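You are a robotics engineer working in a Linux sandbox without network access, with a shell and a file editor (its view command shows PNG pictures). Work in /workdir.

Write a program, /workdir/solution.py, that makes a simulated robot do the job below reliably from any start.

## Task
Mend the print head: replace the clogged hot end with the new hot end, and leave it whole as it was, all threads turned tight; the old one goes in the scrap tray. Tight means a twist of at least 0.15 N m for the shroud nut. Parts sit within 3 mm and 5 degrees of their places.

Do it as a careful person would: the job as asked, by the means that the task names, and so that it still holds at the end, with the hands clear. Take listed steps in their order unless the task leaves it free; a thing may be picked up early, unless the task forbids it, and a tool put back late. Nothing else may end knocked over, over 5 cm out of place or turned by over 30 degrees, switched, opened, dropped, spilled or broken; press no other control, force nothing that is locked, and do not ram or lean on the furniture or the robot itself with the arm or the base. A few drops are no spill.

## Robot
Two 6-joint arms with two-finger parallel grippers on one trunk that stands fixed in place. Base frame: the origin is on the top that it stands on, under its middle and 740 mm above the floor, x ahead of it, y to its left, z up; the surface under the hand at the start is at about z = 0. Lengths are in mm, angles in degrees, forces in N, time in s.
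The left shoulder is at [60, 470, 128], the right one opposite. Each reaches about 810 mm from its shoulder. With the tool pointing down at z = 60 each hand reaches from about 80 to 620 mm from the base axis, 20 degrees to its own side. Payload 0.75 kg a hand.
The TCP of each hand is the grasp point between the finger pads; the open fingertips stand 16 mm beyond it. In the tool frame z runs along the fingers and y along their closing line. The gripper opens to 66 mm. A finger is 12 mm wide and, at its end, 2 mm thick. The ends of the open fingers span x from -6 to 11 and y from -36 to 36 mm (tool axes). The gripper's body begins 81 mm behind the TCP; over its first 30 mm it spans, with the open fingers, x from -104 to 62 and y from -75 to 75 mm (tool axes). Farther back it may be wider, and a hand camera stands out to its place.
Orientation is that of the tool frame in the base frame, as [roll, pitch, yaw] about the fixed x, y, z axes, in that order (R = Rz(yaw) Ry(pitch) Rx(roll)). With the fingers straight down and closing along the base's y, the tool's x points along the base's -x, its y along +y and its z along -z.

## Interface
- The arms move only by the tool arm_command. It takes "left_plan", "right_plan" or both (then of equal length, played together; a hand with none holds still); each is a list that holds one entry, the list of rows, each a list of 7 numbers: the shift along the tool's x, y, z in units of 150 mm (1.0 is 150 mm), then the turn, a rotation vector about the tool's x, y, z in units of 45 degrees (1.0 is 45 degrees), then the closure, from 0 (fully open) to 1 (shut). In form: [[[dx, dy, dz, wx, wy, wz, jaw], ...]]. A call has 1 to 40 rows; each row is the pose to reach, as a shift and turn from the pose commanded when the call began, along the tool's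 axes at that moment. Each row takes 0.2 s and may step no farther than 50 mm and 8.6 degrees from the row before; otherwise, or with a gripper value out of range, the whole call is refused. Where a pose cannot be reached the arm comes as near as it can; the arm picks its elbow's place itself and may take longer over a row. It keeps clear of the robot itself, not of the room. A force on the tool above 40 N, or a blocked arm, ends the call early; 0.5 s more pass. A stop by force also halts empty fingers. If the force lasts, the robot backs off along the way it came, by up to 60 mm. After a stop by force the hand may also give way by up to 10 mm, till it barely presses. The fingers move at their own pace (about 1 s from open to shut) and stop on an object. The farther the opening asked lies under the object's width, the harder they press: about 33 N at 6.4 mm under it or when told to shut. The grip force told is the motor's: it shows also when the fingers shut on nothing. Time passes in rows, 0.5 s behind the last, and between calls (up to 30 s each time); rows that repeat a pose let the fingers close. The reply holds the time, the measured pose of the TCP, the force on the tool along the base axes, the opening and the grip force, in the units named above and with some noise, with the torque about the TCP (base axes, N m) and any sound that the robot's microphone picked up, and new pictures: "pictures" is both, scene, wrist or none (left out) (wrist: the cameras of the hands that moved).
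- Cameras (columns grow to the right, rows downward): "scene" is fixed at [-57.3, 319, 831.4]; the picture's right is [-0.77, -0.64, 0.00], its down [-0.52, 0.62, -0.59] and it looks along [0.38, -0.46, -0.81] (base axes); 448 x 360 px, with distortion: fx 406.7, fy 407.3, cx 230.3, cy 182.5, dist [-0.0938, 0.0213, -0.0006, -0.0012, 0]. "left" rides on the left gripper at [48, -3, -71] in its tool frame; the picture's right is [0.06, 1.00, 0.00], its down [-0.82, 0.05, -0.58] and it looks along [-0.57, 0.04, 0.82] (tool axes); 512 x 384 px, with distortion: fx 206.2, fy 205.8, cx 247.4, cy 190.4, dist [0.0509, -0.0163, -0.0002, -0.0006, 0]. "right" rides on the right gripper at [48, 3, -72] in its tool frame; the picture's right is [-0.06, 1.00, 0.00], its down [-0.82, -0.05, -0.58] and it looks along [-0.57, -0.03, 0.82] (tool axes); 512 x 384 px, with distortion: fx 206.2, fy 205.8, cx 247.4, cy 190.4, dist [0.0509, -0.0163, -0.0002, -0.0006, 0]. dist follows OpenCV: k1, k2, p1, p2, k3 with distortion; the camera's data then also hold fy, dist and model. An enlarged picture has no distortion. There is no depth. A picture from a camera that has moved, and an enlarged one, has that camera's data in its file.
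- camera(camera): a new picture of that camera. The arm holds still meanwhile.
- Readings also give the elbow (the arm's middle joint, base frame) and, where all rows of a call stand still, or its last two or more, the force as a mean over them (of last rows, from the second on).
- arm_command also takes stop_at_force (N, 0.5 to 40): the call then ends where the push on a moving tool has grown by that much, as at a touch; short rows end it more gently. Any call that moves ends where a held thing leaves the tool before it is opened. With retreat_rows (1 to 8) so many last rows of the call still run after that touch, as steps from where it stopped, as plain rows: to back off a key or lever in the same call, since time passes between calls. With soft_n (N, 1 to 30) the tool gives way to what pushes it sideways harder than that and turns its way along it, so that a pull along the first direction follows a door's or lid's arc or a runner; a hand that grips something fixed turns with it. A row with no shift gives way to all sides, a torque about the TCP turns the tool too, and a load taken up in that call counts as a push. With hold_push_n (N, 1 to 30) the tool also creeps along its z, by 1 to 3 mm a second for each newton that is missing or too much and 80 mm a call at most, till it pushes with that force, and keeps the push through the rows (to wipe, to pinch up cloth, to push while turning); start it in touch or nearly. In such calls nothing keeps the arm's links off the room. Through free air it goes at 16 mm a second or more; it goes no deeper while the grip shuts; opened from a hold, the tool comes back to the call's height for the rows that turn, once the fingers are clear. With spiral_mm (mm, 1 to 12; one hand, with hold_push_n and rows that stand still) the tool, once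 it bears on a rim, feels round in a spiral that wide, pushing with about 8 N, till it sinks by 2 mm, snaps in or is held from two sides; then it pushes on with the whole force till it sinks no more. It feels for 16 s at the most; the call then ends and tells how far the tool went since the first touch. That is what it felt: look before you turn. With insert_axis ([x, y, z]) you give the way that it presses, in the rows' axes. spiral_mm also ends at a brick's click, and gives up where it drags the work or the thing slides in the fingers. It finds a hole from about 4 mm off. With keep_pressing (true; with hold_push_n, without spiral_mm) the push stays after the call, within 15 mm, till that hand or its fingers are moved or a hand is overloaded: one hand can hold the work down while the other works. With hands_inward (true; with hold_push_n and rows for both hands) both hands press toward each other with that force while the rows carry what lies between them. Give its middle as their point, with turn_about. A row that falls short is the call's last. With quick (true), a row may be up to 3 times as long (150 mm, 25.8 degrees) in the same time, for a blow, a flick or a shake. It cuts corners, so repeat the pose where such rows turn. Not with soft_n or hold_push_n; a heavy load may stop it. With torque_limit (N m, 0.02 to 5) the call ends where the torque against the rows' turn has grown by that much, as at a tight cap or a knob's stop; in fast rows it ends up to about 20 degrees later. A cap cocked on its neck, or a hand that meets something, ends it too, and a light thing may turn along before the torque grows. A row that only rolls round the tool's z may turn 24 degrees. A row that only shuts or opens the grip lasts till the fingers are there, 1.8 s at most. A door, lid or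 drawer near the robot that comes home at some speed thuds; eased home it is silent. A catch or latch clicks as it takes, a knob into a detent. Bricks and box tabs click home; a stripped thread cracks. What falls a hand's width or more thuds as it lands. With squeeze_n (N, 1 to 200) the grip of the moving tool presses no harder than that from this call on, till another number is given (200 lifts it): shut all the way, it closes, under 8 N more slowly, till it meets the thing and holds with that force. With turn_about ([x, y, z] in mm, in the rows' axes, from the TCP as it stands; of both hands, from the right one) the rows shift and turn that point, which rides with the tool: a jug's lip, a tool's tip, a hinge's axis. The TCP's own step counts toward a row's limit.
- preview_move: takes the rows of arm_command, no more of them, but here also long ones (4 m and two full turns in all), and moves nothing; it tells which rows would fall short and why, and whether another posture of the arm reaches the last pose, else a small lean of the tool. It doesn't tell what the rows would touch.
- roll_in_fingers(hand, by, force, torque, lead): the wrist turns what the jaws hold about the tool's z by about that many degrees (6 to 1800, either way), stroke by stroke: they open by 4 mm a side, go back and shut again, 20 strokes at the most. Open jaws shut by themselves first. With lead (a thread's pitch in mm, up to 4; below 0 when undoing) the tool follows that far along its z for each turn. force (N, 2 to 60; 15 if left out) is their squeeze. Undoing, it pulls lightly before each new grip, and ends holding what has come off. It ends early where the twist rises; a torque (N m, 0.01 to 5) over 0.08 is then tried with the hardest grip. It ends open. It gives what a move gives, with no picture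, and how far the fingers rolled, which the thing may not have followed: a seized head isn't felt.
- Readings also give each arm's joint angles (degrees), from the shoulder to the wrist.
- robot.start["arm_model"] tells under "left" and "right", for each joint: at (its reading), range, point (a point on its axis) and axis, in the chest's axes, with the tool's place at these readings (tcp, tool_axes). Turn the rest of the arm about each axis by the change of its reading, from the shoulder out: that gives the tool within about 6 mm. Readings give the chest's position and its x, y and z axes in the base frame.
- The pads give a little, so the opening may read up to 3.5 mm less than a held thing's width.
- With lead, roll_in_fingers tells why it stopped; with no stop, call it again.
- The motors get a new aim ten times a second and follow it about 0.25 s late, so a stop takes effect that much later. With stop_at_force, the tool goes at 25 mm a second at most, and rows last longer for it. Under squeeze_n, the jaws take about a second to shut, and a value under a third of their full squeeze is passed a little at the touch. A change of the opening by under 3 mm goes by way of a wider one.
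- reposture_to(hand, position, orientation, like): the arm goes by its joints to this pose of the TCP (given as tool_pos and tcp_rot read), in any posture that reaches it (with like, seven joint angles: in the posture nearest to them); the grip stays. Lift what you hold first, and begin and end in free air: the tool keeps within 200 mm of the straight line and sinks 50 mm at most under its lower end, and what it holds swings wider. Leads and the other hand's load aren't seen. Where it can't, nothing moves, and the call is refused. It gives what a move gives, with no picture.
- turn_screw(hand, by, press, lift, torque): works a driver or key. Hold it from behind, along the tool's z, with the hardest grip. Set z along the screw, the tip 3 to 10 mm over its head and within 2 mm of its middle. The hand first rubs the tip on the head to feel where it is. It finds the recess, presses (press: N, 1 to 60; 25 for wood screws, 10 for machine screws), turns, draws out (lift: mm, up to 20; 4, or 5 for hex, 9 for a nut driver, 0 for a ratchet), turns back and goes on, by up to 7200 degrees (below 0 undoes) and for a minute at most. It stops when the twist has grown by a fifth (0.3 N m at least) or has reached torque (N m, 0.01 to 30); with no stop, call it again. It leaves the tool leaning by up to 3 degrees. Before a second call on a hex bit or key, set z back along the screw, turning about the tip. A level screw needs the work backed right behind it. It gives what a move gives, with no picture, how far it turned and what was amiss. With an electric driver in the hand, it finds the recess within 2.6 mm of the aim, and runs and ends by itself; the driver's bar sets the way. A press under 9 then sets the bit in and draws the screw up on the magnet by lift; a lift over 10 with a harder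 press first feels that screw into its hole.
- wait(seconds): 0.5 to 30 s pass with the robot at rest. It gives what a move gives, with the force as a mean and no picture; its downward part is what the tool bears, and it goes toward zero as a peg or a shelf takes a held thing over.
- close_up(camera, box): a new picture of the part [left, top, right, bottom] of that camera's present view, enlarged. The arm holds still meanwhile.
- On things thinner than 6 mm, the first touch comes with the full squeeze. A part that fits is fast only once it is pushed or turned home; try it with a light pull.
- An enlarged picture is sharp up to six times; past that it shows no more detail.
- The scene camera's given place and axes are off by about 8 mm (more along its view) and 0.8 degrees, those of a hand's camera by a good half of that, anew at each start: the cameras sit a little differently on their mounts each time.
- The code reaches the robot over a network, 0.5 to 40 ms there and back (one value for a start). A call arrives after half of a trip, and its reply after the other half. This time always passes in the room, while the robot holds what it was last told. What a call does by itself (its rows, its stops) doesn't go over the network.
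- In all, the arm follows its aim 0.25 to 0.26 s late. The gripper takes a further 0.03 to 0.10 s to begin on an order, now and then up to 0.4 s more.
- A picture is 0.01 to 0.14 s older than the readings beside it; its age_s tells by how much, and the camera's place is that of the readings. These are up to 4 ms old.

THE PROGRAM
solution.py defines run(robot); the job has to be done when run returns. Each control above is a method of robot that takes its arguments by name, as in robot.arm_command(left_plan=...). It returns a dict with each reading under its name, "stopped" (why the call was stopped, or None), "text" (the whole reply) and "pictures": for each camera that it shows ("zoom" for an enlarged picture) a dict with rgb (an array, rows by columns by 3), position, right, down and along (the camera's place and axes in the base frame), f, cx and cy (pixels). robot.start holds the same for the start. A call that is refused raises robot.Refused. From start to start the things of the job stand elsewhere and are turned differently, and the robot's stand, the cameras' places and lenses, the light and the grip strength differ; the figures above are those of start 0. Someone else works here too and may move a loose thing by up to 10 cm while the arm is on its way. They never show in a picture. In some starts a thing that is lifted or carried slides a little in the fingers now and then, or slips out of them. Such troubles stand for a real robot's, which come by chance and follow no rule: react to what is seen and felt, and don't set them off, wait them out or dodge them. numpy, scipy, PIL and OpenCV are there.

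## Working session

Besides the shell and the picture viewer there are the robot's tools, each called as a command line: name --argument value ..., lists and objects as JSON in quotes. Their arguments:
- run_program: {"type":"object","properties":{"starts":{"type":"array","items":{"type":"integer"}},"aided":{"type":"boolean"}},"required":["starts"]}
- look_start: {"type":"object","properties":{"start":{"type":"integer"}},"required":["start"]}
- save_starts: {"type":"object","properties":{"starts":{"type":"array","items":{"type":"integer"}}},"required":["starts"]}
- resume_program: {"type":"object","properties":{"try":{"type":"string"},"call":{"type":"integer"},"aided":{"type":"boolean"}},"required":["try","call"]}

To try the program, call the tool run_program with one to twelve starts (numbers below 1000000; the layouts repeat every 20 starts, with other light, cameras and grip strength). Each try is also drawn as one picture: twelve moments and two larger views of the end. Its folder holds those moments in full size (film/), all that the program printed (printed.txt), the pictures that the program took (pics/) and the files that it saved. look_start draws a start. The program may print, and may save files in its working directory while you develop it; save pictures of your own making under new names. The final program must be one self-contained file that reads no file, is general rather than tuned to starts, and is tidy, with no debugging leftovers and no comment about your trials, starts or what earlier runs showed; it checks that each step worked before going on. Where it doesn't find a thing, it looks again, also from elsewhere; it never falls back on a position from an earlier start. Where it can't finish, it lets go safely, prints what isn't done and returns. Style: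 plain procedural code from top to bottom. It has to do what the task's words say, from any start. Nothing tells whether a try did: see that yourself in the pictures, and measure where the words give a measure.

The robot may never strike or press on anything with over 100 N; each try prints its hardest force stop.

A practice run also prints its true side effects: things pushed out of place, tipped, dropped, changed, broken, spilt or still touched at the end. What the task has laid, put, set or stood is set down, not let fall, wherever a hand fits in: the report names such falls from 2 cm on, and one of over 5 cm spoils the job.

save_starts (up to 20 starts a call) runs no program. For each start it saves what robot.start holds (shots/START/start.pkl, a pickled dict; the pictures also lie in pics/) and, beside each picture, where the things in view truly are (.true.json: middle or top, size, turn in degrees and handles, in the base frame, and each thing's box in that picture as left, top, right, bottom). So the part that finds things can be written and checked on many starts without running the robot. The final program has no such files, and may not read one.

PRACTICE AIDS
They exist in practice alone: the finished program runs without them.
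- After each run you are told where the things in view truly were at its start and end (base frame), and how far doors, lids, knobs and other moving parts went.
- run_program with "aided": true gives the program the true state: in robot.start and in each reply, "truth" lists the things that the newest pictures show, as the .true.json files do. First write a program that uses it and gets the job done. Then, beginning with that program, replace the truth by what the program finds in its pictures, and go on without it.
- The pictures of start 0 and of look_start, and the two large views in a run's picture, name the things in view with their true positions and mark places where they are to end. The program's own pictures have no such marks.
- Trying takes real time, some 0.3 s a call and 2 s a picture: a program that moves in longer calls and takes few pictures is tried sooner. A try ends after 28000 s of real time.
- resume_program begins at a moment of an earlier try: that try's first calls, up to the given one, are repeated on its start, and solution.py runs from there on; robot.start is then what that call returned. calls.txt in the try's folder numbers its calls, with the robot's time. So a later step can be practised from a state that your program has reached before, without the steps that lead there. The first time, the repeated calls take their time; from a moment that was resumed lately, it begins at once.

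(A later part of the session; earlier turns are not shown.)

```bash
cd /workdir; cat src/e_see.py src/f_way.py
```

```text
# ---------------------------------------------------------------- knowing where things are
# A thing is "on" the table, the head, the tray or a hand, and "at" is its pose there.
# One that has fallen over or onto something is "astray"; while its place is unknown, it is on None.

TABLE_CORNER, TABLE_SIZE = np.array([-100, -480]), np.array([720, 960])
TIPPED = [pose(turn=(x, y, 0)) for tilt, count in ((20, 6), (42, 8), (66, 8), (90, 8), (135, 8), (180, 1))
          for x, y in ring(tilt, count=count)]


def place_of(job, thing):
    if thing["on"] in job["arms"]:
        return hand(job["arms"][thing["on"]]) @ thing["at"]
    if thing["on"] in job["things"]:
        return job["things"][thing["on"]]["at"] @ thing["at"]
    return thing["at"]


def things_on(job, holder):
    return [thing for thing in job["things"].values() if thing["on"] == holder]


def pieces(job, thing):
    """The shapes of a thing and of all that sits on it, in its frame."""
    return [(thing["shape"], np.eye(4))] + [(part["shape"], part["at"]) for part in things_on(job, thing["name"])]


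def others_than(job, thing):
    return [other for other in job["things"].values() if other is not thing and other["on"] not in (None, thing["name"])]


def surroundings(job, thing, view):
    """The other known shapes that the view may show."""
    group = []
    for other in others_than(job, thing):
        pixels = project(view, apply(place_of(job, other), other["shape"]["corners"]))
        if in_picture(view, np.clip(0, pixels.min(0), pixels.max(0))):
            group.append((other["shape"], place_of(job, other)))
    return group


def relief(job, thing, margin):
    """A map, one pixel to the mm, of how high the other things stand within a margin of each place on the table."""
    heights = np.zeros(TABLE_SIZE[::-1], np.float32)
    solids = [apply(place_of(job, other), solid["corners"]) for other in others_than(job, thing)
              if other["on"] not in job["arms"] for solid in other["shape"]["solids"]]
    for corners in sorted(solids + job["felt"], key=lambda corners: corners[:, 2].max()):
        fill_hull(heights, corners[:, :2] - TABLE_CORNER, corners[:, 2].max(), margin)
    return heights


def height_over(heights, points):
    cells = np.clip(points[..., :2] - TABLE_CORNER, 0, TABLE_SIZE - 1).round().astype(int)
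    return points[..., 2] - heights[cells[..., 1], cells[..., 0]]


def look(job, camera, points=None, margin=0.0):
    """An undistorted view, enlarged to hold the points and a margin (mm) round them."""
    lens, arm = make_view(job["robot"].start["pictures"][camera]), job["arms"].get(camera)
    lens["T"] = hand(arm) @ arm["mount"] if arm else job["scene shift"] @ lens["T"]
    size = np.array(lens["rgb"].shape[1::-1], float)
    low, high = np.zeros(2), size
    if points is not None:
        pixels = project(lens, np.vstack([points + (x, y, 0) for x, y in ring(margin, count=8)]))
        low, high = np.clip(pixels.min(0), 0, size), np.clip(pixels.max(0), 0, size)
    half = size / 2 * np.clip(((high - low) / size).max(), 1 / 6, 1)
    middle = np.clip((low + high) / 2, half, size - half)
    reply = job["robot"].close_up(camera=camera, box=np.r_[middle - half, middle + half].round().tolist())
    view = make_view(reply["pictures"]["zoom"], lens["T"])
    if arm:
        view["fingers"] = [(fingers(arm["opening"]), inv(arm["mount"]))]
    return view


def calibrate_camera(job, arm):
    """Finds how the camera sits on the hand from the outline of the open fingers against the table."""
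    view = look(job, arm["name"], apply(hand(arm), [(0, -40, 5), (0, 40, 5)]), 12)
    light = view["rgb"].max(2)
    view.update(T=arm["mount"], fingers=[], rgb=np.dstack([np.maximum(light, 0.3 * np.percentile(light, 80))] * 3))
    shape = fingers(arm["opening"])
    for guess in [np.eye(4)] + [pose((x, y, 0)) for x, y in ring(6, count=4)]:
        shift, share = fit(view, [(shape, guess)], [], arm["mount"], [4, 4, 4, 0.3, 0.3, 0.4], FAR, creases=False)
        if share > 0.9:
            arm["mount"] = inv(shift @ guess) @ arm["mount"]
            return True
    return False


def measure(job, view, thing, guess, slack):
    """The thing's pose near a guess and the share of its edges found; None unless edges and paints both agree."""
    group, others, middle = pieces(job, thing), surroundings(job, thing, view), pose(thing["middle"])
    best, best_share = guess, 0.0
    for miss, reaches in [(None, NEAR), (None, FAR)] + [(miss, None) for miss in thing["near_misses"]]:
        close = best_share > 0.45
        start = guess if miss is None else (best if close else guess) @ miss
        shift, share = fit(view, moved(start, group), others, start @ middle, slack, reaches or (NEAR if close else FAR))
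        if share > best_share:
            best, best_share = shift @ start, share
        if best_share > 0.78:
            break
    keys = None if thing["name"] == "head" and thing["on"] else thing["keys"]
    if best_share < 0.6 or keys and likely_poses(view, group, others, keys, [best])[0][0] < 0.55:
        return None, 0.0
    return best, best_share


def alike(thing, first, second):
    changes = [inv(first) @ second @ flip for flip in [np.eye(4)] + thing["flips"]]
    return any(tilt_of(T) < 15 and abs(wrap(yaw_of(T), thing["period"])) < 23 for T in changes)


def search(job, camera, thing):
    """Looks through all that a camera shows of the table for the thing, however it lies; returns its pose or None."""
    wide, group, heights = look(job, camera), pieces(job, thing), relief(job, thing, 0)
    points = np.vstack([thing["shape"]["samples"][::4, 0], (0, 0, 0)])

    def rest(T):
        placed = apply(T, points)
        ray = wide["T"][:3, 3] - placed.mean(0)
        shifts = np.outer(np.arange(72, -1, -3) - placed[:, 2].min(), ray / ray[2])
        sunk = (height_over(heights, placed + shifts[1:, None]) < -2).mean(1) > 0.03
        return pose(shifts[np.argmax(np.r_[sunk, True])]) @ T

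    def guesses(place, tips, period):
        yaws = yaw_of(thing["at"]) + wrap(np.arange(0, period, 15), period)
        return [rest(pose(place, (0, 0, yaw)) @ tip @ inv(pose(thing["middle"]))) for tip in tips for yaw in yaws]

    def measured(view, poses, count, slack):
        ranked = likely_poses(view, group, surroundings(job, thing, view), thing["keys"], poses, rest)
        tried, best = [], (None, 0.0)
        for overlap, T in ranked:
            if overlap < 0.3 or len(tried) == count or best[1] > 0.9:
                break
            if not any(alike(thing, T, other) for other in tried):
                tried.append(T)
                best = max(best, measure(job, view, thing, T, slack), key=lambda entry: entry[1])
        return best

    places = patches(wide, surroundings(job, thing, wide), thing["keys"][0], thing["middle"][2], thing["area"])
    for place in [place for place in places if not ((place[:2] - TABLE_CORNER) // TABLE_SIZE).any()][:3]:
        upright = guesses(place, [np.eye(4)], thing["period"])
        view = look(job, camera, np.vstack([corners_of(moved(T, group)) for T in upright]), 15)
        seen, share = measured(view, upright, 3, [8, 8, 8, 3, 3, 8])
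        if thing["handled"] and share < 0.88:
            fallen, fallen_share = measured(view, upright + guesses(place, TIPPED, 360), 10, [12] * 6)
            seen = fallen if fallen_share > share + 0.05 else seen
        if seen is not None:
            seen = min([seen] + [seen @ flip for flip in thing["flips"]], key=tilt_of)
            twins = [seen @ pose(turn=(0, 0, yaw)) for yaw in range(0, 360, thing["period"])]
            return min(twins, key=lambda T: apart(thing["at"], T)[1])
    return None


def levelled(T, pivot, angle=None):
    """The pose, tipped about a point till it is upright, or by an angle toward that."""
    return turned(T, pivot, unit(np.cross(T[:3, 2], (0, 0, 1))) * (tilt_of(T) if angle is None else angle))


def seated(part, at):
    """Whether this pose on the head is the part's home; a nut may stand anywhere on its thread."""
    error = inv(part["home"]) @ at
    if part["threaded"]:
        return norm(error[:2, 3]) < 3.5 and error[2, 3] < THREAD_LENGTH + 3.5 and tilt_of(error) < 6
    return norm(error[:2, 3]) < 2.6 and error[2, 3] < 1.8 and tilt_of(error) < 3.2 and abs(yaw_of(error)) < 4


def note_place(job, thing, seen):
    """Files a thing that lies at this pose as on the head, in the tray, on the table or astray."""
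    head, tray = job["things"]["head"], job["things"]["tray"]
    in_tray = (np.abs(apply(inv(tray["at"]) @ seen, thing["shape"]["corners"])) < (56, 76, 34)).all()
    if thing["handled"] and in_tray:
        thing.update(on="tray", at=inv(tray["at"]) @ seen)
    elif "home" in thing and seated(thing, inv(head["at"]) @ seen):
        thing.update(on="head", at=inv(head["at"]) @ seen)
    elif not thing["handled"] or tilt_of(seen) < 6 and abs(seen[2, 3]) < 7:
        thing.update(on="table", at=levelled(seen, apply(seen, thing["middle"])))
    else:
        thing.update(on="astray", at=seen)


def sight_at(job, arm, thing, slack, least_share=0.0):
    """The pose in which a hand's camera sees a thing near where it should be, or None."""
    expected = place_of(job, thing)
    view = look(job, arm["name"], corners_of(moved(expected, pieces(job, thing))), 12)
    seen, share = measure(job, view, thing, expected, slack)
    return seen if share > least_share else None


def sight(job, arm, thing):
    """Measures where a thing lies with a hand's camera; what it can't find there becomes unknown."""
    least_share = 0.82 if tilt_of(place_of(job, thing)) > 10 else 0.0
    seen = sight_at(job, arm, thing, [3, 3, 3, 1, 1, 8], least_share) if thing["on"] else None
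    if seen is None:
        thing.update(at=place_of(job, thing), on=None)
        seen = search(job, arm["name"], thing)
    if seen is None:
        return False
    thing.update(at=seen, on="astray")
    from_hand = inv(hand(arm)) @ seen
    if "home" in thing and norm(seen[:3, 3] - apply(job["things"]["head"]["at"], thing["home"][:3, 3])) < 25:
        sight_head(job, arm)
    note_place(job, thing, hand(arm) @ from_hand)
    return True


def sight_head(job, arm):
    """Tells from a look at the print head how the hand truly stands."""
    head = job["things"]["head"]
    seen = sight_at(job, arm, head, [3, 3, 3, 1, 1, 2])
    if seen is not None:
        arm["bias"] = solve(arm, head["at"] @ inv(seen) @ hand(arm), arm["q"] + arm["bias"]) - arm["q"]
    return seen is not None


def sight_in_hand(job, arm, part):
    """Measures how a part sits in the fingers, also after it has slid or swung between the pads."""
    expected, T = place_of(job, part), hand(arm)
    seen = sight_at(job, arm, part, [2, 2, 2, 2, 2, 4])
    if seen is None:
        view = look(job, arm["name"], apply(expected, part["shape"]["corners"]), 20)
        swung = [turned(expected, apply(T, (3, 0, 11)), T[:3, 1] * angle) for angle in range(-72, 73, 12)]
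        seen = max([measure(job, view, part, guess, [6] * 6) for guess in swung], key=lambda entry: entry[1])[0]
    if seen is not None:
        part["at"] = inv(T) @ seen
    return seen is not None


# ---------------------------------------------------------------- finding room

EASY_STRETCH = 0.94
TRUNK_ROOM = 175.0
HAND_OUTLINE = [(x, y * s, z) for x, y in ((-104, 25), (-30, 75), (30, 75), (62, 22))
                for s in SIDES for z in (-81, -111)]


def facing_down(x, y, z, yaw=0.0):
    return pose((x, y, z), (0, 0, yaw)) @ POINTING_DOWN


def drawn_back(T, distance):
    return T @ pose((0, 0, -distance))


def side_of(arm):
    return np.sign(arm["points"][0, 1])


def resting_pose(arm):
    return facing_down(210, 370 * side_of(arm), 200)


def far_edge(job):
    """How far ahead the hands may turn freely; the leaflet stands behind the print head."""
    head = job["things"]["head"]
    return max(TRUNK_ROOM, head["at"][0, 3] + 10) if head["on"] else np.inf


def hand_points(opening):
    shape = fingers(opening)
    corners = shape["corners"].reshape(-1, 2, 4, 3)
    between = np.linspace(corners[:, 0], corners[:, 1], 5).reshape(-1, 3)
    return np.vstack([shape["samples"][::8, 0], between, HAND_OUTLINE])


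def strain(arm, T):
    """The arm's stretch while it handles a thing at this pose."""
    return stretch(arm, facing_down(*(T[:3, 3] + (0, 0, 40))))


def nearest_arm(job, *poses):
    return min(job["arms"].values(), key=lambda arm: max(strain(arm, T) for T in poses))


def crampedness(job, T):
    """Grows where the hand at this pose nears the trunk or the leaflet."""
    outline = apply(T, HAND_OUTLINE + [(x, y, -220) for x, y in ring(40, count=4)])[:, :2].astype(np.float32)
    from_trunk = -cv2.pointPolygonTest(cv2.convexHull(outline), (0, 0), True)
    return max(0, outline[:, 0].max() - far_edge(job) - 100) + max(0, 62 - from_trunk) + 6 * max(0, 30 - from_trunk)


def awkwardness(job, arm, T):
    """Grows where a tool pose is cramped or nears the arm's limits."""
    q = solve(arm, within_reach(arm, T), arm["q"])
    limits = norm(forward(arm, q)[0][:3, 3] - T[:3, 3]) + max(0, abs(wrap(q[5])) - 162)
    return (crampedness(job, T) + 20 * limits + 0.02 * abs(wrap(q[5]) - arm["q"][5])
            + max(0, abs(q[3]) - 45) + 2 * max(0, 25 - q[4]))


def grip_of(part, way):
    """The tool's pose in the part's frame."""
    return facing_down(0, 0, part["tips"] + 16, way) @ pose((-part["ahead"], 0, 0))


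def grips_well(part):
    """Whether the fingers hold the part near enough to one of its proper grips to put it in."""
    grip = inv(part["at"])
    ways = [yaw_of(grip @ POINTING_DOWN)] if part["threaded"] else part["ways"]
    errors = [inv(grip_of(part, way)) @ grip for way in ways]
    return any(norm(turn_of(error)) < 12 and (np.abs(apply(error, (0, 0, 16)) - (0, 0, 15)) < (4, 3, 3.5)).all()
               for error in errors)


def righted(part, grip, points):
    """The part's most upright pose on the table that keeps the hand's points above it."""
    T = POINTING_DOWN @ inv(grip)
    for angle in np.linspace(min(tilt_of(T), 58), 0, 20):
        tipped = levelled(T, (0, 0, 0), angle)
        tipped = pose(-np.r_[tipped[:2, 3], apply(tipped, part["shape"]["corners"])[:, 2].min()]) @ tipped
        if (apply(tipped @ grip, points)[:, 2] > np.where(points[:, 2] > -20, -4, 2)).all():
            break
    return tipped


def leaning_grips(part):
    """Grips round the part's middle from all sides, also with the pads a little aside or less deep."""
    return [roll @ pose(part["middle"], (0, 0, way)) @ pose(turn=(0, lean, 0)) @ facing_down(ahead, 0, 16 - depth)
            for roll in [np.eye(4)] + part["rolls"] for way in part["ways"] for lean in range(0, 360, 9)
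            for ahead, depth in ((3, 4), (0, 3), (6, 3), (3, 0))]


def best_grip(job, arm, part, later):
    """The handiest grip that leaves the fingers room and hasn't just failed; it may lean where the part lies badly."""
    here, points, heights = place_of(job, part), hand_points(part["gap"]), relief(job, part, 2)

    def trouble(T):
        failures = sum((apart(T, other) < (25, 25)).all() for other in job["tried"])
        sunk = max(0, 1 - height_over(heights, apply(T, points)).min())
        return 0 if part["on"] == "head" else 25 * sunk + 0.3 * (180 - tilt_of(T)) + crampedness(job, T) + 40 * failures

    grips = [grip_of(part, way) for way in part["ways"]]
    costs = [10.0 * (k > 0 and not part["threaded"]) + trouble(here @ grip) for k, grip in enumerate(grips)]
    if part["on"] == "astray" or min(costs) > 60:
        for grip in leaning_grips(part):
            if tilt_of(here @ grip) > 124:
                grips.append(grip)
                costs.append(30 + trouble(here @ grip) + tilt_of(righted(part, grip, points))
                             + 0.2 * (180 - tilt_of(grip)) + 8 * (apply(inv(grip), part["middle"])[2] - 8))
    return grips[min(np.argsort(costs)[:60],
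                     key=lambda k: costs[k] + sum(awkwardness(job, arm, T @ grips[k]) for T in [here, *later]))]


def free_spot(job, arm, part, takers):
    """A pose on the bare table for the held part, near the head and within the takers' reach."""
    grip, head, points = inv(part["at"]), job["things"]["head"]["at"], hand_points(part["gap"])
    lying = righted(part, grip, points)
    points = np.vstack([part["shape"]["samples"][::8, 0], apply(grip, points)])
    places = [pose((x, y, 0)) for x in np.arange(100, far_edge(job), 15) for y in np.arange(-300, 301, 15)]
    strains = np.array([max(strain(taker, T) for taker in takers) for T in places])
    costs = [norm(T[:3, 3] - apply(head, (-28, 0, 0))) + 4 * max(0, TRUNK_ROOM - norm(T[:2, 3])) for T in places]
    costs += 500 * np.maximum(strains, 0.7) + 3000 * (np.maximum(strains, 0.9) + (strains > EASY_STRETCH - 0.01))
    yaws = np.arange(-135, 181, 45)
    turns = [pose(turn=(0, 0, yaw_of(place_of(job, part) @ inv(lying)) + yaw)) @ lying for yaw in yaws]
    spots = np.array([T @ turn for T in places for turn in turns])
    costs = np.add.outer(costs, 0.25 * np.abs(yaws)).ravel()
    points = np.array([apply(T, points) for T in spots])
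    points[..., 2] = np.maximum(points[..., 2] - 5, 0)
    for margin, cost in ((6, 3000), (13, 300), (21, 60), (30, 40)):
        costs += cost * (height_over(relief(job, part, margin), points).min(1) < 0)
    return spots[min(np.argsort(costs)[:120], key=lambda k: costs[k] + awkwardness(job, arm, spots[k] @ grip))]


def go_over(job, arm, target):
    """Goes up, across and down to a tool pose, clear of all that stands on the table."""
    start = hand(arm)
    stops = [start.copy(), start.copy(), target.copy(), target.copy()]
    if abs(wrap(solve(arm, within_reach(arm, target), arm["q"])[5]) - arm["q"][5]) > 30:
        for T in stops[1:3]:
            T[0, 3] = np.clip(T[0, 3], TRUNK_ROOM, far_edge(job))
    lean = 180 - min(tilt_of(start), tilt_of(target))
    route = np.vstack([np.linspace(a[:3, 3], b[:3, 3], 30) for a, b in zip(stops, stops[1:])]) * (1, 1, 0)
    top = max(10, -height_over(relief(job, arm, int(70 + 2 * lean)), route).min())
    loads = [apply(part["at"], part["shape"]["corners"]) for part in things_on(job, arm["name"])]
    hanging = max(T[2, 3] - apply(T, np.vstack(loads + [(0, 0, 16)]))[:, 2].min() for T in stops)
    for T in stops:
        T[2, 3] = max(T[2, 3], top + hanging + 16 + lean / 3)
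    move(arm, *stops, target, pace=22 if loads else 34)


def travel(job, arm, target):
    """Sends the other hand out of the way first."""
    for other in job["arms"].values():
        if other is not arm and norm(hand(other)[:2, 3] - resting_pose(other)[:2, 3]) > 60:
            go_over(job, other, resting_pose(other))
    go_over(job, arm, target)


def confirmed(job, arm, thing):
    """Whether a thing is seen in the same place from a step aside, as its picture on the leaflet would not be."""
    first = place_of(job, thing)
    move(arm, pose((0, 30 * side_of(arm), 25)) @ hand(arm))
    seen = sight_at(job, arm, thing, [3, 3, 3, 2, 2, 4])
    if seen is None or apart(first, seen)[0] > 8:
        thing.update(at=first, on=None)
    return thing["on"] is not None


def find(job, thing):
    """Looks for a thing from near its last place, then with the scene camera, then from all round."""
    def look_from(arm, lookouts):
        for x, y, z, yaw in lookouts:
            arm["gap"] = arm["gap"] if things_on(job, arm["name"]) else FULL_OPENING
            travel(job, arm, facing_down(np.clip(x, TRUNK_ROOM, far_edge(job)), y, z, yaw * side_of(arm)))
            thing.update(at=place_of(job, thing), on=None)
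            if sight(job, arm, thing) and confirmed(job, arm, thing):
                return True
        return False

    def look_closely():
        place = place_of(job, thing)
        arm, (x, y, z) = nearest_arm(job, place), place[:3, 3]
        yaws = (0, -90, -180)[::-1 if x < TRUNK_ROOM - 40 else 1]
        if thing["name"] == "tray":
            return look_from(arm, [(x, y + aside, 240, yaw) for yaw in yaws[::2] for aside in (110, -110)])
        return look_from(arm, [(x, y, 170, yaw) for yaw in yaws])

    if thing["at"][:3, 3].any() and look_closely():
        return
    arm = nearest_arm(job, thing["at"])
    travel(job, arm, resting_pose(arm))
    seen = search(job, "scene", thing)
    if seen is not None:
        thing["at"] = thing["from afar"] = seen
        if look_closely():
            return
    for arm in job["arms"].values():
        lookouts = [(x, 130 * side_of(arm), 290, yaw) for x, yaw in ((200, 0), (250, 80), (250, -90), (300, -180))]
        if look_from(arm, lookouts) and look_closely():
            return
    raise Setback("the %s is nowhere to be seen" % thing["name"])
```

```bash
cd /workdir; cat src/g_job.py src/h_run.py
```

```text
# ---------------------------------------------------------------- handling the parts

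SNUG, TIGHT, FIRM = 0.1, 0.17, 0.25  # twists in N m
RUN_DOWN = 3.0  # a nut that jams higher on its thread than this is cocked


def holds(arm, part):
    return part["width"] - 4.5 < arm["opening"] < part["width"] + 3


def reach_for(job, arm, part, later=()):
    """Sets the open fingers round a part, looking again on the way down."""
    grip, first = best_grip(job, arm, part, later), place_of(job, part)
    hover = 26 - apply(inv(grip), part["shape"]["corners"])[:, 2].min()
    arm["gap"] = FULL_OPENING
    job["tried"].append(first @ grip)
    travel(job, arm, drawn_back(first @ grip, hover + 28))
    for step in range(5):
        before = place_of(job, part)
        if not sight(job, arm, part):
            raise Setback("the %s isn't where it was" % part["name"])
        distance, angle = apart(before, place_of(job, part))
        if distance > 15 or angle > 25:
            raise Setback("the %s lies elsewhere now" % part["name"])
        if step and distance < 2.5:
            break
        arm["gap"] = part["gap"]
        move(arm, drawn_back(place_of(job, part) @ grip, hover), pace=10)
    target = within_reach(arm, place_of(job, part) @ grip)
    move(arm, drawn_back(target, hover - 4), target, pace=6)
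    settle(arm, target, within=0.8)


def turn_nut(arm, part, angle, **options):
    """Grips and turns a nut, counting how far up its thread it is. Returns whether the torque ended the turn."""
    before, arm["gap"] = arm["q"][5], 0
    stopped = roll(arm, angle, **options)
    angle, height = (arm["q"][5] - before) * roll_sense(arm), np.clip(part["height"], 0, THREAD_LENGTH)
    part["height"] = height + THREAD_PITCH * angle / 360
    level = part["home"][2, 3] + np.clip(part["height"], 0, THREAD_LENGTH)
    part["at"] = pose((*part["at"][:2, 3], level), (0, 0, yaw_of(part["at"]) + angle))
    if not holds(arm, part):
        raise Setback("the fingers came off the %s" % part["name"])
    return stopped


def roll_back(job, arm, part, way):
    """Opens the fingers, rolls them round the nut as far as they go and centres them on it."""
    place, angle = place_of(job, part), way * room_to_roll(arm, way)
    yaw = yaw_of(inv(place) @ hand(arm) @ POINTING_DOWN)
    set_gap(arm, part["gap"])
    settle(arm, place @ grip_of(part, yaw), within=2.5)
    roll(arm, angle)
    settle(arm, place @ grip_of(part, yaw + angle), within=1.0)


def unscrew(job, arm, part):
    """Turns the nut till a light pull lifts it."""
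    for _ in range(14):
        turn_nut(arm, part, room_to_roll(arm, 1))
        if part["height"] > THREAD_LENGTH:
            before = hand(arm)
            move(arm, raised(before, 6.5), pace=3, free=False)
            if hand(arm)[2, 3] - before[2, 3] > 3.5:
                part["at"] = raised(part["at"], hand(arm)[2, 3] - before[2, 3])
                return
        roll_back(job, arm, part, -1)
    raise Setback("the %s doesn't come off" % part["name"])


def lift_clear(job, arm, part):
    points = apply(place_of(job, part), part["shape"]["samples"][:, 0])
    target = raised(hand(arm), max(12, 9 - height_over(relief(job, part, 8), points).min()))
    move(arm, target, pace=5, free=False)
    if not holds(arm, part) or hand(arm)[2, 3] < target[2, 3] - 9:
        raise Setback("the %s didn't come along" % part["name"])


def pick_up(job, arm, part, later):
    reach_for(job, arm, part, later)
    part.update(handled=True, dropped=False, tries=0)
    if part["threaded"] and part["on"] == "head":
        unscrew(job, arm, part)
    else:
        set_gap(arm, 0)
    if not holds(arm, part):
        raise Setback("the fingers missed the %s" % part["name"])
    part.update(at=inv(hand(arm)) @ place_of(job, part), on=arm["name"])
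    job["tried"].clear()
    lift_clear(job, arm, part)


def let_go(job, arm, part):
    """Opens the fingers and draws them back; where one lies under the part, it slides out level first."""
    part.update(at=place_of(job, part), on="astray")
    set_gap(arm, part["gap"])
    if abs(hand(arm)[2, 1]) > 0.5:
        move(arm, pose(-24 * hand(arm)[:3, 2] * (1, 1, 0)) @ hand(arm), pace=4, free=False)
    move(arm, drawn_back(hand(arm), 34), pace=8)
    sight(job, arm, part)


def set_down(job, arm, part, spot):
    planned = part["at"]
    travel(job, arm, raised(spot, 30) @ inv(planned))
    sight_in_hand(job, arm, part)
    if not holds(arm, part) or tilt_of(inv(planned) @ part["at"]) > 12:
        raise Setback("the %s has slipped" % part["name"])
    for height in (13, -4):
        move(arm, raised(spot, height) @ inv(part["at"]), pace=4, free=False)
        if place_of(job, part)[2, 3] - spot[2, 3] > max(height, 2) + 5:
            job["felt"].append(apply(place_of(job, part), part["shape"]["corners"]))
            raise Setback("something lies under the %s" % part["name"])
    let_go(job, arm, part)


def scrap(job, arm, part):
    """Looks at the tray from over one of its ends, then lays the held part in its middle."""
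    tray = job["things"]["tray"]
    turn = min((pose((0, 0, 4), (0, 0, yaw)) for yaw in (90, -90)),
               key=lambda T: awkwardness(job, arm, tray["at"] @ T @ inv(part["at"])))
    before = tray["at"]
    travel(job, arm, raised(before @ turn, 50) @ inv(part["at"]) @ pose((55, 0, 0)))
    if not sight(job, arm, tray) or norm(tray["at"][:3, 3] - before[:3, 3]) > 15:
        tray["on"] = None
        raise Setback("the tray isn't where it was")
    set_down(job, arm, part, tray["at"] @ turn)


def lower(job, arm, part, seat):
    """Feels the held part down onto its seat in short steps. Returns how far above it the part stays."""
    first = height = place_of(job, part)[2, 3] - seat[2, 3]
    stalls = 0
    while stalls < 3:
        step = 12 if 16 < height < first - 8 and not stalls else 5 + stalls
        wiggle(arm, raised(seat, height - step) @ inv(part["at"]))
        sunk, height = height - place_of(job, part)[2, 3] + seat[2, 3], place_of(job, part)[2, 3] - seat[2, 3]
        stalls += sunk < 1.2
        if height < 1.2 and sunk < step - 2 or height < -4:
            break
    return height


def mount(job, arm, part):
    """Lines the held part up over its home, lowers it there and lets go; a nut is left on its thread's start."""
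    home, rest = job["things"]["head"]["at"] @ part["home"], 0
    if part["threaded"]:
        yaw, rest = yaw_of(inv(home) @ place_of(job, part)), THREAD_LENGTH
        home = min((home @ pose(turn=(0, 0, yaw + turn)) for turn in (0, 60, -60)),
                   key=lambda T: awkwardness(job, arm, T @ inv(part["at"])))
    x, z = part["lead_in"][0]
    part["tries"] += 1
    travel(job, arm, home @ pose((x, 0, z + 14)) @ inv(part["at"]))
    for x, z in [(x, z + 3)] + part["lead_in"]:
        if not (holds(arm, part) and sight_in_hand(job, arm, part) and grips_well(part)):
            raise Setback("the %s has slipped" % part["name"])
        if not sight_head(job, arm):
            raise Setback("the print head can't be made out past the %s" % part["name"])
        move(arm, home @ pose((x, 0, z)) @ inv(part["at"]), pace=6)
        if (x, z) in part["lead_in"]:
            settle(arm, home @ pose((x, 0, z)) @ inv(part["at"]), part["at"][:3, 3])
    if abs(lower(job, arm, part, raised(home, rest))) > 2.2:
        raise Setback("the %s doesn't go in" % part["name"])
    part["height"] = rest
    let_go(job, arm, part)


def bring(job, part, goal):
    """Takes a part to the table, the tray or the head, by way of the table where one grip can't do it all."""
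    tray = job["things"]["tray"]
    for _ in range(10):
        for thing in [tray] * (goal == "tray") + [part]:
            if not thing["on"]:
                find(job, thing)
        if part["on"] == goal and not (goal == "tray" and part["dropped"]):
            return
        here = place_of(job, part)
        there = tray["at"] if goal == "tray" else job["things"]["head"]["at"] @ part["home"]
        arm, taker = nearest_arm(job, here, there), nearest_arm(job, there)
        if part["on"] in job["arms"]:
            arm = job["arms"][part["on"]]
        else:
            arm = arm if strain(arm, here) < EASY_STRETCH else nearest_arm(job, here)
            pick_up(job, arm, part, [there] if goal == "head" and not part["threaded"] else [])
        too_far = arm is not taker and strain(arm, there) > EASY_STRETCH
        if goal == "table" or too_far or part["tries"] > 1 or not grips_well(part):
            set_down(job, arm, part, free_spot(job, arm, part, [arm, taker]))
        elif goal == "tray":
            scrap(job, arm, part)
        else:
            mount(job, arm, part)
    raise Setback("the %s won't stay where it is put" % part["name"])


def tighten(job, arm, part):
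    """Twists a nut in short, slow strokes till it is seen to stand still under a twist that counts as tight."""
    twist = FIRM
    for _ in range(12):
        before = part["at"]
        reached = turn_nut(arm, part, -20, rate=1.2, torque_limit=twist)
        set_gap(arm, part["gap"])
        if not sight(job, arm, part) or part["on"] != "head":
            break
        if abs(wrap(yaw_of(inv(before) @ part["at"]), part["period"])) < 4:
            if reached:
                return True
            twist = TIGHT
        roll_back(job, arm, part, 1)
    return False


def screw_down(job, part):
    """Puts a nut on its stud, runs it down and tightens it; one that doesn't go down is taken off again."""
    bring(job, part, "head")
    arm = nearest_arm(job, place_of(job, part))
    reach_for(job, arm, part)
    for _ in range(13):
        if part["on"] != "head":
            break
        snug = turn_nut(arm, part, -room_to_roll(arm, -1), torque_limit=SNUG)
        roll_back(job, arm, part, 1)
        if snug and sight(job, arm, part) and part["on"] == "head":
            part["height"] = part["at"][2, 3] - part["home"][2, 3]
            if part["height"] < RUN_DOWN and tighten(job, arm, part):
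                move(arm, drawn_back(hand(arm), 34), pace=8)
                return
    if part["on"] == "head" and sight(job, arm, part) and part["at"][2, 3] - part["home"][2, 3] > RUN_DOWN:
        bring(job, part, "table")
    raise Setback("the %s doesn't come tight" % part["name"])


def back_off(job):
    """After a setback: notes what has left the fingers, frees an empty hand and lifts both clear."""
    for arm in job["arms"].values():
        if things_on(job, arm["name"]):
            take_readings(arm, job["robot"].wait(seconds=0.5))
        for part in things_on(job, arm["name"]):
            if not holds(arm, part):
                part.update(at=place_of(job, part), on=None, dropped=True)
        if arm["gap"] == 0 and not things_on(job, arm["name"]):
            set_gap(arm, arm["opening"] + 12)
        if hand(arm)[2, 3] < 110:
            move(arm, raised(hand(arm), 115 - hand(arm)[2, 3]), pace=8, free=False)


def persist(job, step, *arguments):
    """Tries a step till it works, backing off after each setback. Returns whether it did."""
    for _ in range(20):
        try:
            if job["upset"]:
                back_off(job)
                job["upset"] = False
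            step(job, *arguments)
            return True
        except (Setback, job["robot"].Refused) as setback:
            print("Setback: %s." % setback)
            job["upset"] = True
    return False


# ---------------------------------------------------------------- the job

def make_job(robot):
    plain = dict(on=None, at=np.eye(4), handled=False, threaded=False, height=0.0, near_misses=[], flips=[], rolls=[])
    return {"robot": robot, "scene shift": np.eye(4), "felt": [], "tried": [], "upset": False,
            "things": {name: {**plain, **thing, "name": name} for name, thing in THINGS.items()},
            "arms": {name: make_arm(robot, name) for name in ("left", "right")}}


def calibrate_arms(job):
    """Fits the print head's place and the joints' zero errors to two views from each hand."""
    head, arms, views = job["things"]["head"], list(job["arms"].values()), []
    for arm in sorted(arms, key=lambda arm: strain(arm, head["at"])):
        for x, y, z, yaw in ((-70, 10, 150, 0), (-50, 150, 170, -50)):
            place = apply(head["at"], (x, 0, z)) + (0, y * side_of(arm), 0)
            travel(job, arm, facing_down(*place, yaw * side_of(arm)))
            seen = search(job, arm["name"], head)
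            if seen is not None:
                views.append((arm, arm["q"], inv(hand(arm)) @ seen))
    if len({arm["name"] for arm, _, _ in views}) < 2:
        raise Setback("a hand's camera can't make out the print head")

    def misses(values):
        head["at"] = pose((*values[:2], 0), (0, 0, values[2]))
        arms[0]["bias"], arms[1]["bias"] = values[3:].reshape(2, 6).copy()
        errors = [inv(head["at"]) @ forward(arm, q + arm["bias"])[0] @ seen for arm, q, seen in views]
        return np.concatenate([np.r_[T[:3, 3] / 0.5, turn_of(T) / 0.3] for T in errors]
                              + [arm["bias"] / (1.5, 0.4, 0.8, 2, 2, 2) for arm in arms])

    misses(least_squares(misses, np.r_[head["at"][:2, 3], yaw_of(head["at"]), np.zeros(12)]).x)


def survey(job):
    """Calibrates the hand cameras and the arms, and finds the print head, the tray and the new hot end."""
    things, head = job["things"], job["things"]["head"]
    for arm in job["arms"].values():
        arm["gap"] = FULL_OPENING
        for yaw in (0, 40, -40):
            go_over(job, arm, resting_pose(arm) @ pose(turn=(0, 0, yaw)))
            if calibrate_camera(job, arm):
                break
    for name in NUTS + COVERS + ["clogged hot end"]:
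        things[name].update(on="head", at=things[name]["home"])
    find(job, head)
    calibrate_arms(job)
    if "from afar" in head:
        job["scene shift"] = head["at"] @ inv(levelled(head["from afar"], head["from afar"][:3, 3]))
    find(job, things["tray"])
    find(job, things["new hot end"])


def check_tray(job):
    for name in ("tray", "clogged hot end"):
        find(job, job["things"][name])
    bring(job, job["things"]["clogged hot end"], "tray")


def withdraw(job):
    """Lays down whatever is still held and takes both hands away."""
    for arm in job["arms"].values():
        for part in things_on(job, arm["name"]):
            set_down(job, arm, part, free_spot(job, arm, part, [arm]))
    travel(job, job["arms"]["left"], resting_pose(job["arms"]["left"]))


def run(robot):
    job = make_job(robot)
    things = job["things"]
    steps = [("find the print head, the tray and the new hot end", survey)]
    steps += [("take off the " + name, bring, things[name], "table") for name in NUTS + COVERS]
    steps += [("put the clogged hot end in the tray", bring, things["clogged hot end"], "tray")]
    steps += [("fit the " + name, bring, things[name], "head") for name in ["new hot end"] + COVERS[::-1]]
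    steps += [("tighten the " + name, screw_down, things[name]) for name in NUTS[::-1]]
    steps += [("check the tray", check_tray)]
    while steps and persist(job, *steps[0][1:]):
        steps.pop(0)
    undone = [step[0] for step in steps] + ([] if persist(job, withdraw) else ["take the hands away"])
    print("Not done: %s." % "; ".join(undone) if undone else "The print head is mended.")
```

```bash
cd /workdir; cat dev/hooks.py dev/x12.py dev/x11.py dev/x6.py; cat dev/sum.sh dev/n.sh dev/b.sh
```

```text
# ======================= development hooks (not part of the final program)
import pickle as _pk, time as _time, traceback as _tb, sys as _sys
np.set_printoptions(precision=2,suppress=True,linewidth=220)
DEV=dict(log=[],last={},f=None,n=0,arms={})
def note(*a):
    if DEV['f'] is None: DEV['f']=open('notes.txt','w')
    print('[%d %.0fs]'%(DEV['n'],DEV['last'].get('clock',0)),*a,file=DEV['f'],flush=True)
def p6(T): return '%s %s'%(T[:3,3].round(1),turn_of(T).round(1))
def h6(arm): return p6(hand(arm)@POINTING_DOWN)
class Spy:
    def __init__(s,r): s.r=r; s.start=r.start; s.Refused=r.Refused; DEV['last']=dict(r.start); DEV['log']=[]; DEV['n']=0; DEV['f']=None
    def __getattr__(s,n):
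        def f(**k):
            r=getattr(s.r,n)(**k); DEV['n']+=1
            DEV['last'].update({a:b for a,b in r.items() if a not in('pictures','text')})
            for c,p in (r.get('pictures') or {}).items():
                DEV['log'].append(dict(cam=k.get('camera',c),box=k.get('box'),call=DEV['n'],tag=_sys._getframe(2).f_code.co_name,pic={a:b for a,b in p.items() if a!='rgb'},truth=r.get('truth'),state={a:b for a,b in DEV['last'].items() if a not in('pictures','text','arm_model','truth')}))
                cv2.imwrite('s%03d.png'%(len(DEV['log'])-1),p['rgb'][:,:,::-1])
            if r.get('stopped'): note('STOP',n,r['stopped'][:110])
            for l in r['text'].split('\n'):
                if 'sound' in l or 'hear' in l: note('SOUND',l)
            return r
        return f
def dump(): _pk.dump(DEV['log'],open('log.pkl','wb'))
def ft(arm): return 'F%s T%s op %s ff %s'%tuple(DEV['last'][arm['name']+k] for k in('_wrist_force','_torque','_opening','_finger_force'))
def guarded(fn):
    def run(robot):
        try: fn(Spy(robot))
        except Exception: note(_tb.format_exc()); print(_tb.format_exc()[-200:])
        dump()
    return run
def checkpoint(tag,state):
    def strip(x):
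        if isinstance(x,dict): return {k:strip(v) for k,v in x.items() if k not in('robot','shape','rgb')}
        if isinstance(x,list): return [strip(v) for v in x]
        return x
    note('CHECKPOINT',tag);_pk.dump((DEV['n'],strip(state)),open('ck_%s.pkl'%tag.replace(' ','_'),'wb'))
def tr(n): return [(t['centre'],t['yaw'],t['tilt']) for t in DEV['last'].get('truth') or [] if n in t['name'] and 'centre' in t]
def _wrap(name,show):
    f=globals()[name]
    def g(*a,**k):
        try: r=f(*a,**k)
        except Setback as e:
            note('!!',name,e); raise
        try: note(name,show(r,*a,**k))
        except Exception as e: note(name,'?',repr(e))
        return r
    globals()[name]=g
_fit=fit
def fit(view,group,*a,**k):
    r=_fit(view,group,*a,**k);DEV.setdefault('shares',[]).append(round(float(r[1]),2));return r
_lp=likely_poses
def likely_poses(*a,**k):
    r=_lp(*a,**k);DEV.setdefault('shares',[]).append('o%.2f'%r[0][0]);return r
def _sh(): return ' '.join(map(str,DEV.pop('shares',[])))
def _me(r,job,view,thing,guess,slack):
    r=r[0]
    DEV['log'][-1].setdefault('meas',[]).append(dict(name=thing['name'],guess=guess,slack=slack,seen=r))
    d=None if r is None else inv(guess@pose(thing['middle']))@r@pose(thing['middle'])
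    return '#%d %s(%s) %s -> %s'%(len(DEV['log'])-1,thing['name'],thing['on'],_sh(),'NONE' if r is None else p6(d))
def _state(job): return dict(things={n:{k:t[k] for k in t if k not in THINGS[n]} for n,t in job['things'].items()},arms={n:{k:v for k,v in a.items() if k!='robot'} for n,a in job['arms'].items()},rest={k:v for k,v in job.items() if k not in('robot','things','arms')})
def restore(job,st):
    for n in st['things']: job['things'][n].update(st['things'][n])
    for n in st['arms']: job['arms'][n].update(st['arms'][n])
    job.update(st['rest'])
_look=look
def look(job,camera,*a,**k):
    v=_look(job,camera,*a,**k);DEV['log'][-1].update(tag=_sys._getframe(1).f_code.co_name,T=v['T'],job=_pk.loads(_pk.dumps(_state(job))));return v
def ck(job,tag):
    note('CHECKPOINT',tag);_pk.dump((DEV['n'],_state(job)),open('ck_%03d.pkl'%DEV['n'],'wb'));dump()
_persist=persist
def persist(job,step,*a):
    ck(job,step.__name__+' '+' '.join(x if isinstance(x,str) else x['name'] for x in a));r=_persist(job,step,*a);note('STEP',r);return r
def print(*a,_p=print,**k): _p(*a,**k);k or note('PRINT',*a)
_wrap('measure',_me)
_wrap('calibrate_camera',lambda r,job,arm:'%s %s %s'%(r,_sh(),p6(arm['mount'])))
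_wrap('find',lambda r,job,t:'%s %s %s'%(t['name'],t['on'],p6(t['at'])))
_wrap('calibrate_arms',lambda r,job:'%s bias %s %s'%(p6(job['things']['head']['at']),*[a['bias'] for a in job['arms'].values()]))
_wrap('wiggle',lambda r,arm,T:'z %.1f err %s %s'%(hand(arm)[2,3],(hand(arm)[:3,3]-T[:3,3]).round(1),ft(arm)))
_wrap('lower',lambda r,job,arm,p,seat:'%s %.1f'%(p['name'],r))
_wrap('move',lambda r,arm,*T,**k:'%s %s err %s %s'%(arm['name'][0],h6(arm),(hand(arm)[:3,3]-T[-1][:3,3]).round(1),ft(arm) if k.get('free') is False else ''))
_wrap('settle',lambda r,arm,T,point=(0,0,16),**k:'err %s %s'%((apply(hand(arm),point)-apply(T,point)).round(1),turn_of(hand(arm)@inv(T)).round(1)))
_wrap('roll',lambda r,arm,angle,*a,**k:'%.0f q6 %.1f %s %s'%(angle,arm['q'][5],h6(arm),ft(arm)))
for _n in('pick_up','set_down','mount','tighten'): _wrap(_n,lambda r,job,arm,p,*a:'=== %s %s on %s %s'%(arm['name'],p['name'],p['on'],p6(p['at'] if p['on']!='head' else inv(p['home'])@p['at'])))
def resumed(robot,f,start):
    import pickle
    n,st=pickle.loads(f);s0=pickle.loads(start)
    real=robot.start;robot.start=s0
    job=make_job(robot);restore(job,st)
    for a in job['arms'].values(): take_readings(a,real)
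    return job
# lays parts down turned over on purpose, then lets the program find and right them
_righted=righted;_sd=set_down;_bg=best_grip;_bring=bring;FL={}
def bring(job,part,goal):
    _bring(job,part,goal)
    if goal!='table' or part['name'] in FL['done']: return
    FL['done'].add(part['name'])
    arm=nearest_arm(job,part['at']);points=hand_points(part['gap'])
    W={'clamp':pose(turn=(0,90,0))}.get(part['name'],pose(turn=(0,180,0)))
    def wrong(p,grip,pts):
        fake={**p,'shape':dict(corners=apply(W,p['shape']['corners']))}
        return _righted(fake,W@grip,pts)@W
    def bg(job,arm,p,later):
        if p['name']=='clamp': return _bg(job,arm,p,later)
        h=relief(job,p,2);here=p['at']
        gs=[g for g in leaning_grips(p) if tilt_of(here@g)>124]
        c=[25*max(0,1-height_over(h,apply(here@g,points)).min())+tilt_of(wrong(p,g,points)@inv(W))+8*apply(inv(g),p['middle'])[2]+crampedness(job,here@g) for g in gs]
        return gs[min(np.argsort(c)[:60],key=lambda k:c[k]+awkwardness(job,arm,here@gs[k]))]
    globals().update(righted=wrong,best_grip=bg);note('PRINT DEVFLIP',part['name'])
    try:
        pick_up(job,arm,part,[]);set_down(job,arm,part,free_spot(job,arm,part,[arm]))
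    finally: globals().update(righted=_righted,best_grip=_bg);note('PRINT DEVFLIP over',part['on'],tilt_of(place_of(job,part)).round(),tr(part['name'].split()[-1]))
_run=run
def run(robot):
    FL['done']=set();_run(robot)
run=guarded(run)
# deliberate drops: the fingers open at a random moment of a carry
_rng=np.random.default_rng();_mv=move;_go=go_over;DROP=dict(on=False,n=0)
def go_over(job,arm,target):
    held=things_on(job,arm['name'])
    DROP['on']=bool(held) and DROP['n']<6 and _rng.random()<0.3 and held[0]['name']
    try: _go(job,arm,target)
    finally: DROP['on']=False
_cmd=command
def command(arm,rows,aim,**o):
    if DROP['on']:
        rows=np.array(rows);k=_rng.integers(0,max(1,len(rows)-4));rows[k:k+3,6]=max(0,1-(arm['opening']+6)/66)
        DROP['n']+=1;note('PRINT DROP',DROP['on'],k,len(rows));DROP['on']=False
    return _cmd(arm,rows,aim,**o)
_run=run
def run(robot):
    DROP['n']=0;_run(robot)
run=guarded(run)
run=guarded(run)
#!/bin/bash
for d in /workdir/runs/$1_*; do echo "== $d"; grep -h "PRINT\|STOP\|SOUND\|Traceback\|Error\| mount \| lower \| tighten \|twist_held" $d/notes.txt | grep -v "torque grew" | cut -c1-${2:-150}; done
#!/bin/bash
awk -v a=$2 -v b=$3 '{n=substr($1,2)+0} n>=a && n<=b' /workdir/runs/$1/notes.txt | sed 's/ T\[[^]]*\]//' | cut -c1-${4:-150}
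#!/bin/bash
/workdir/dev/n.sh $1 $2 $3 ${4:-140} | grep -v "!!\|settle\|head(table)\|NONE$"
```

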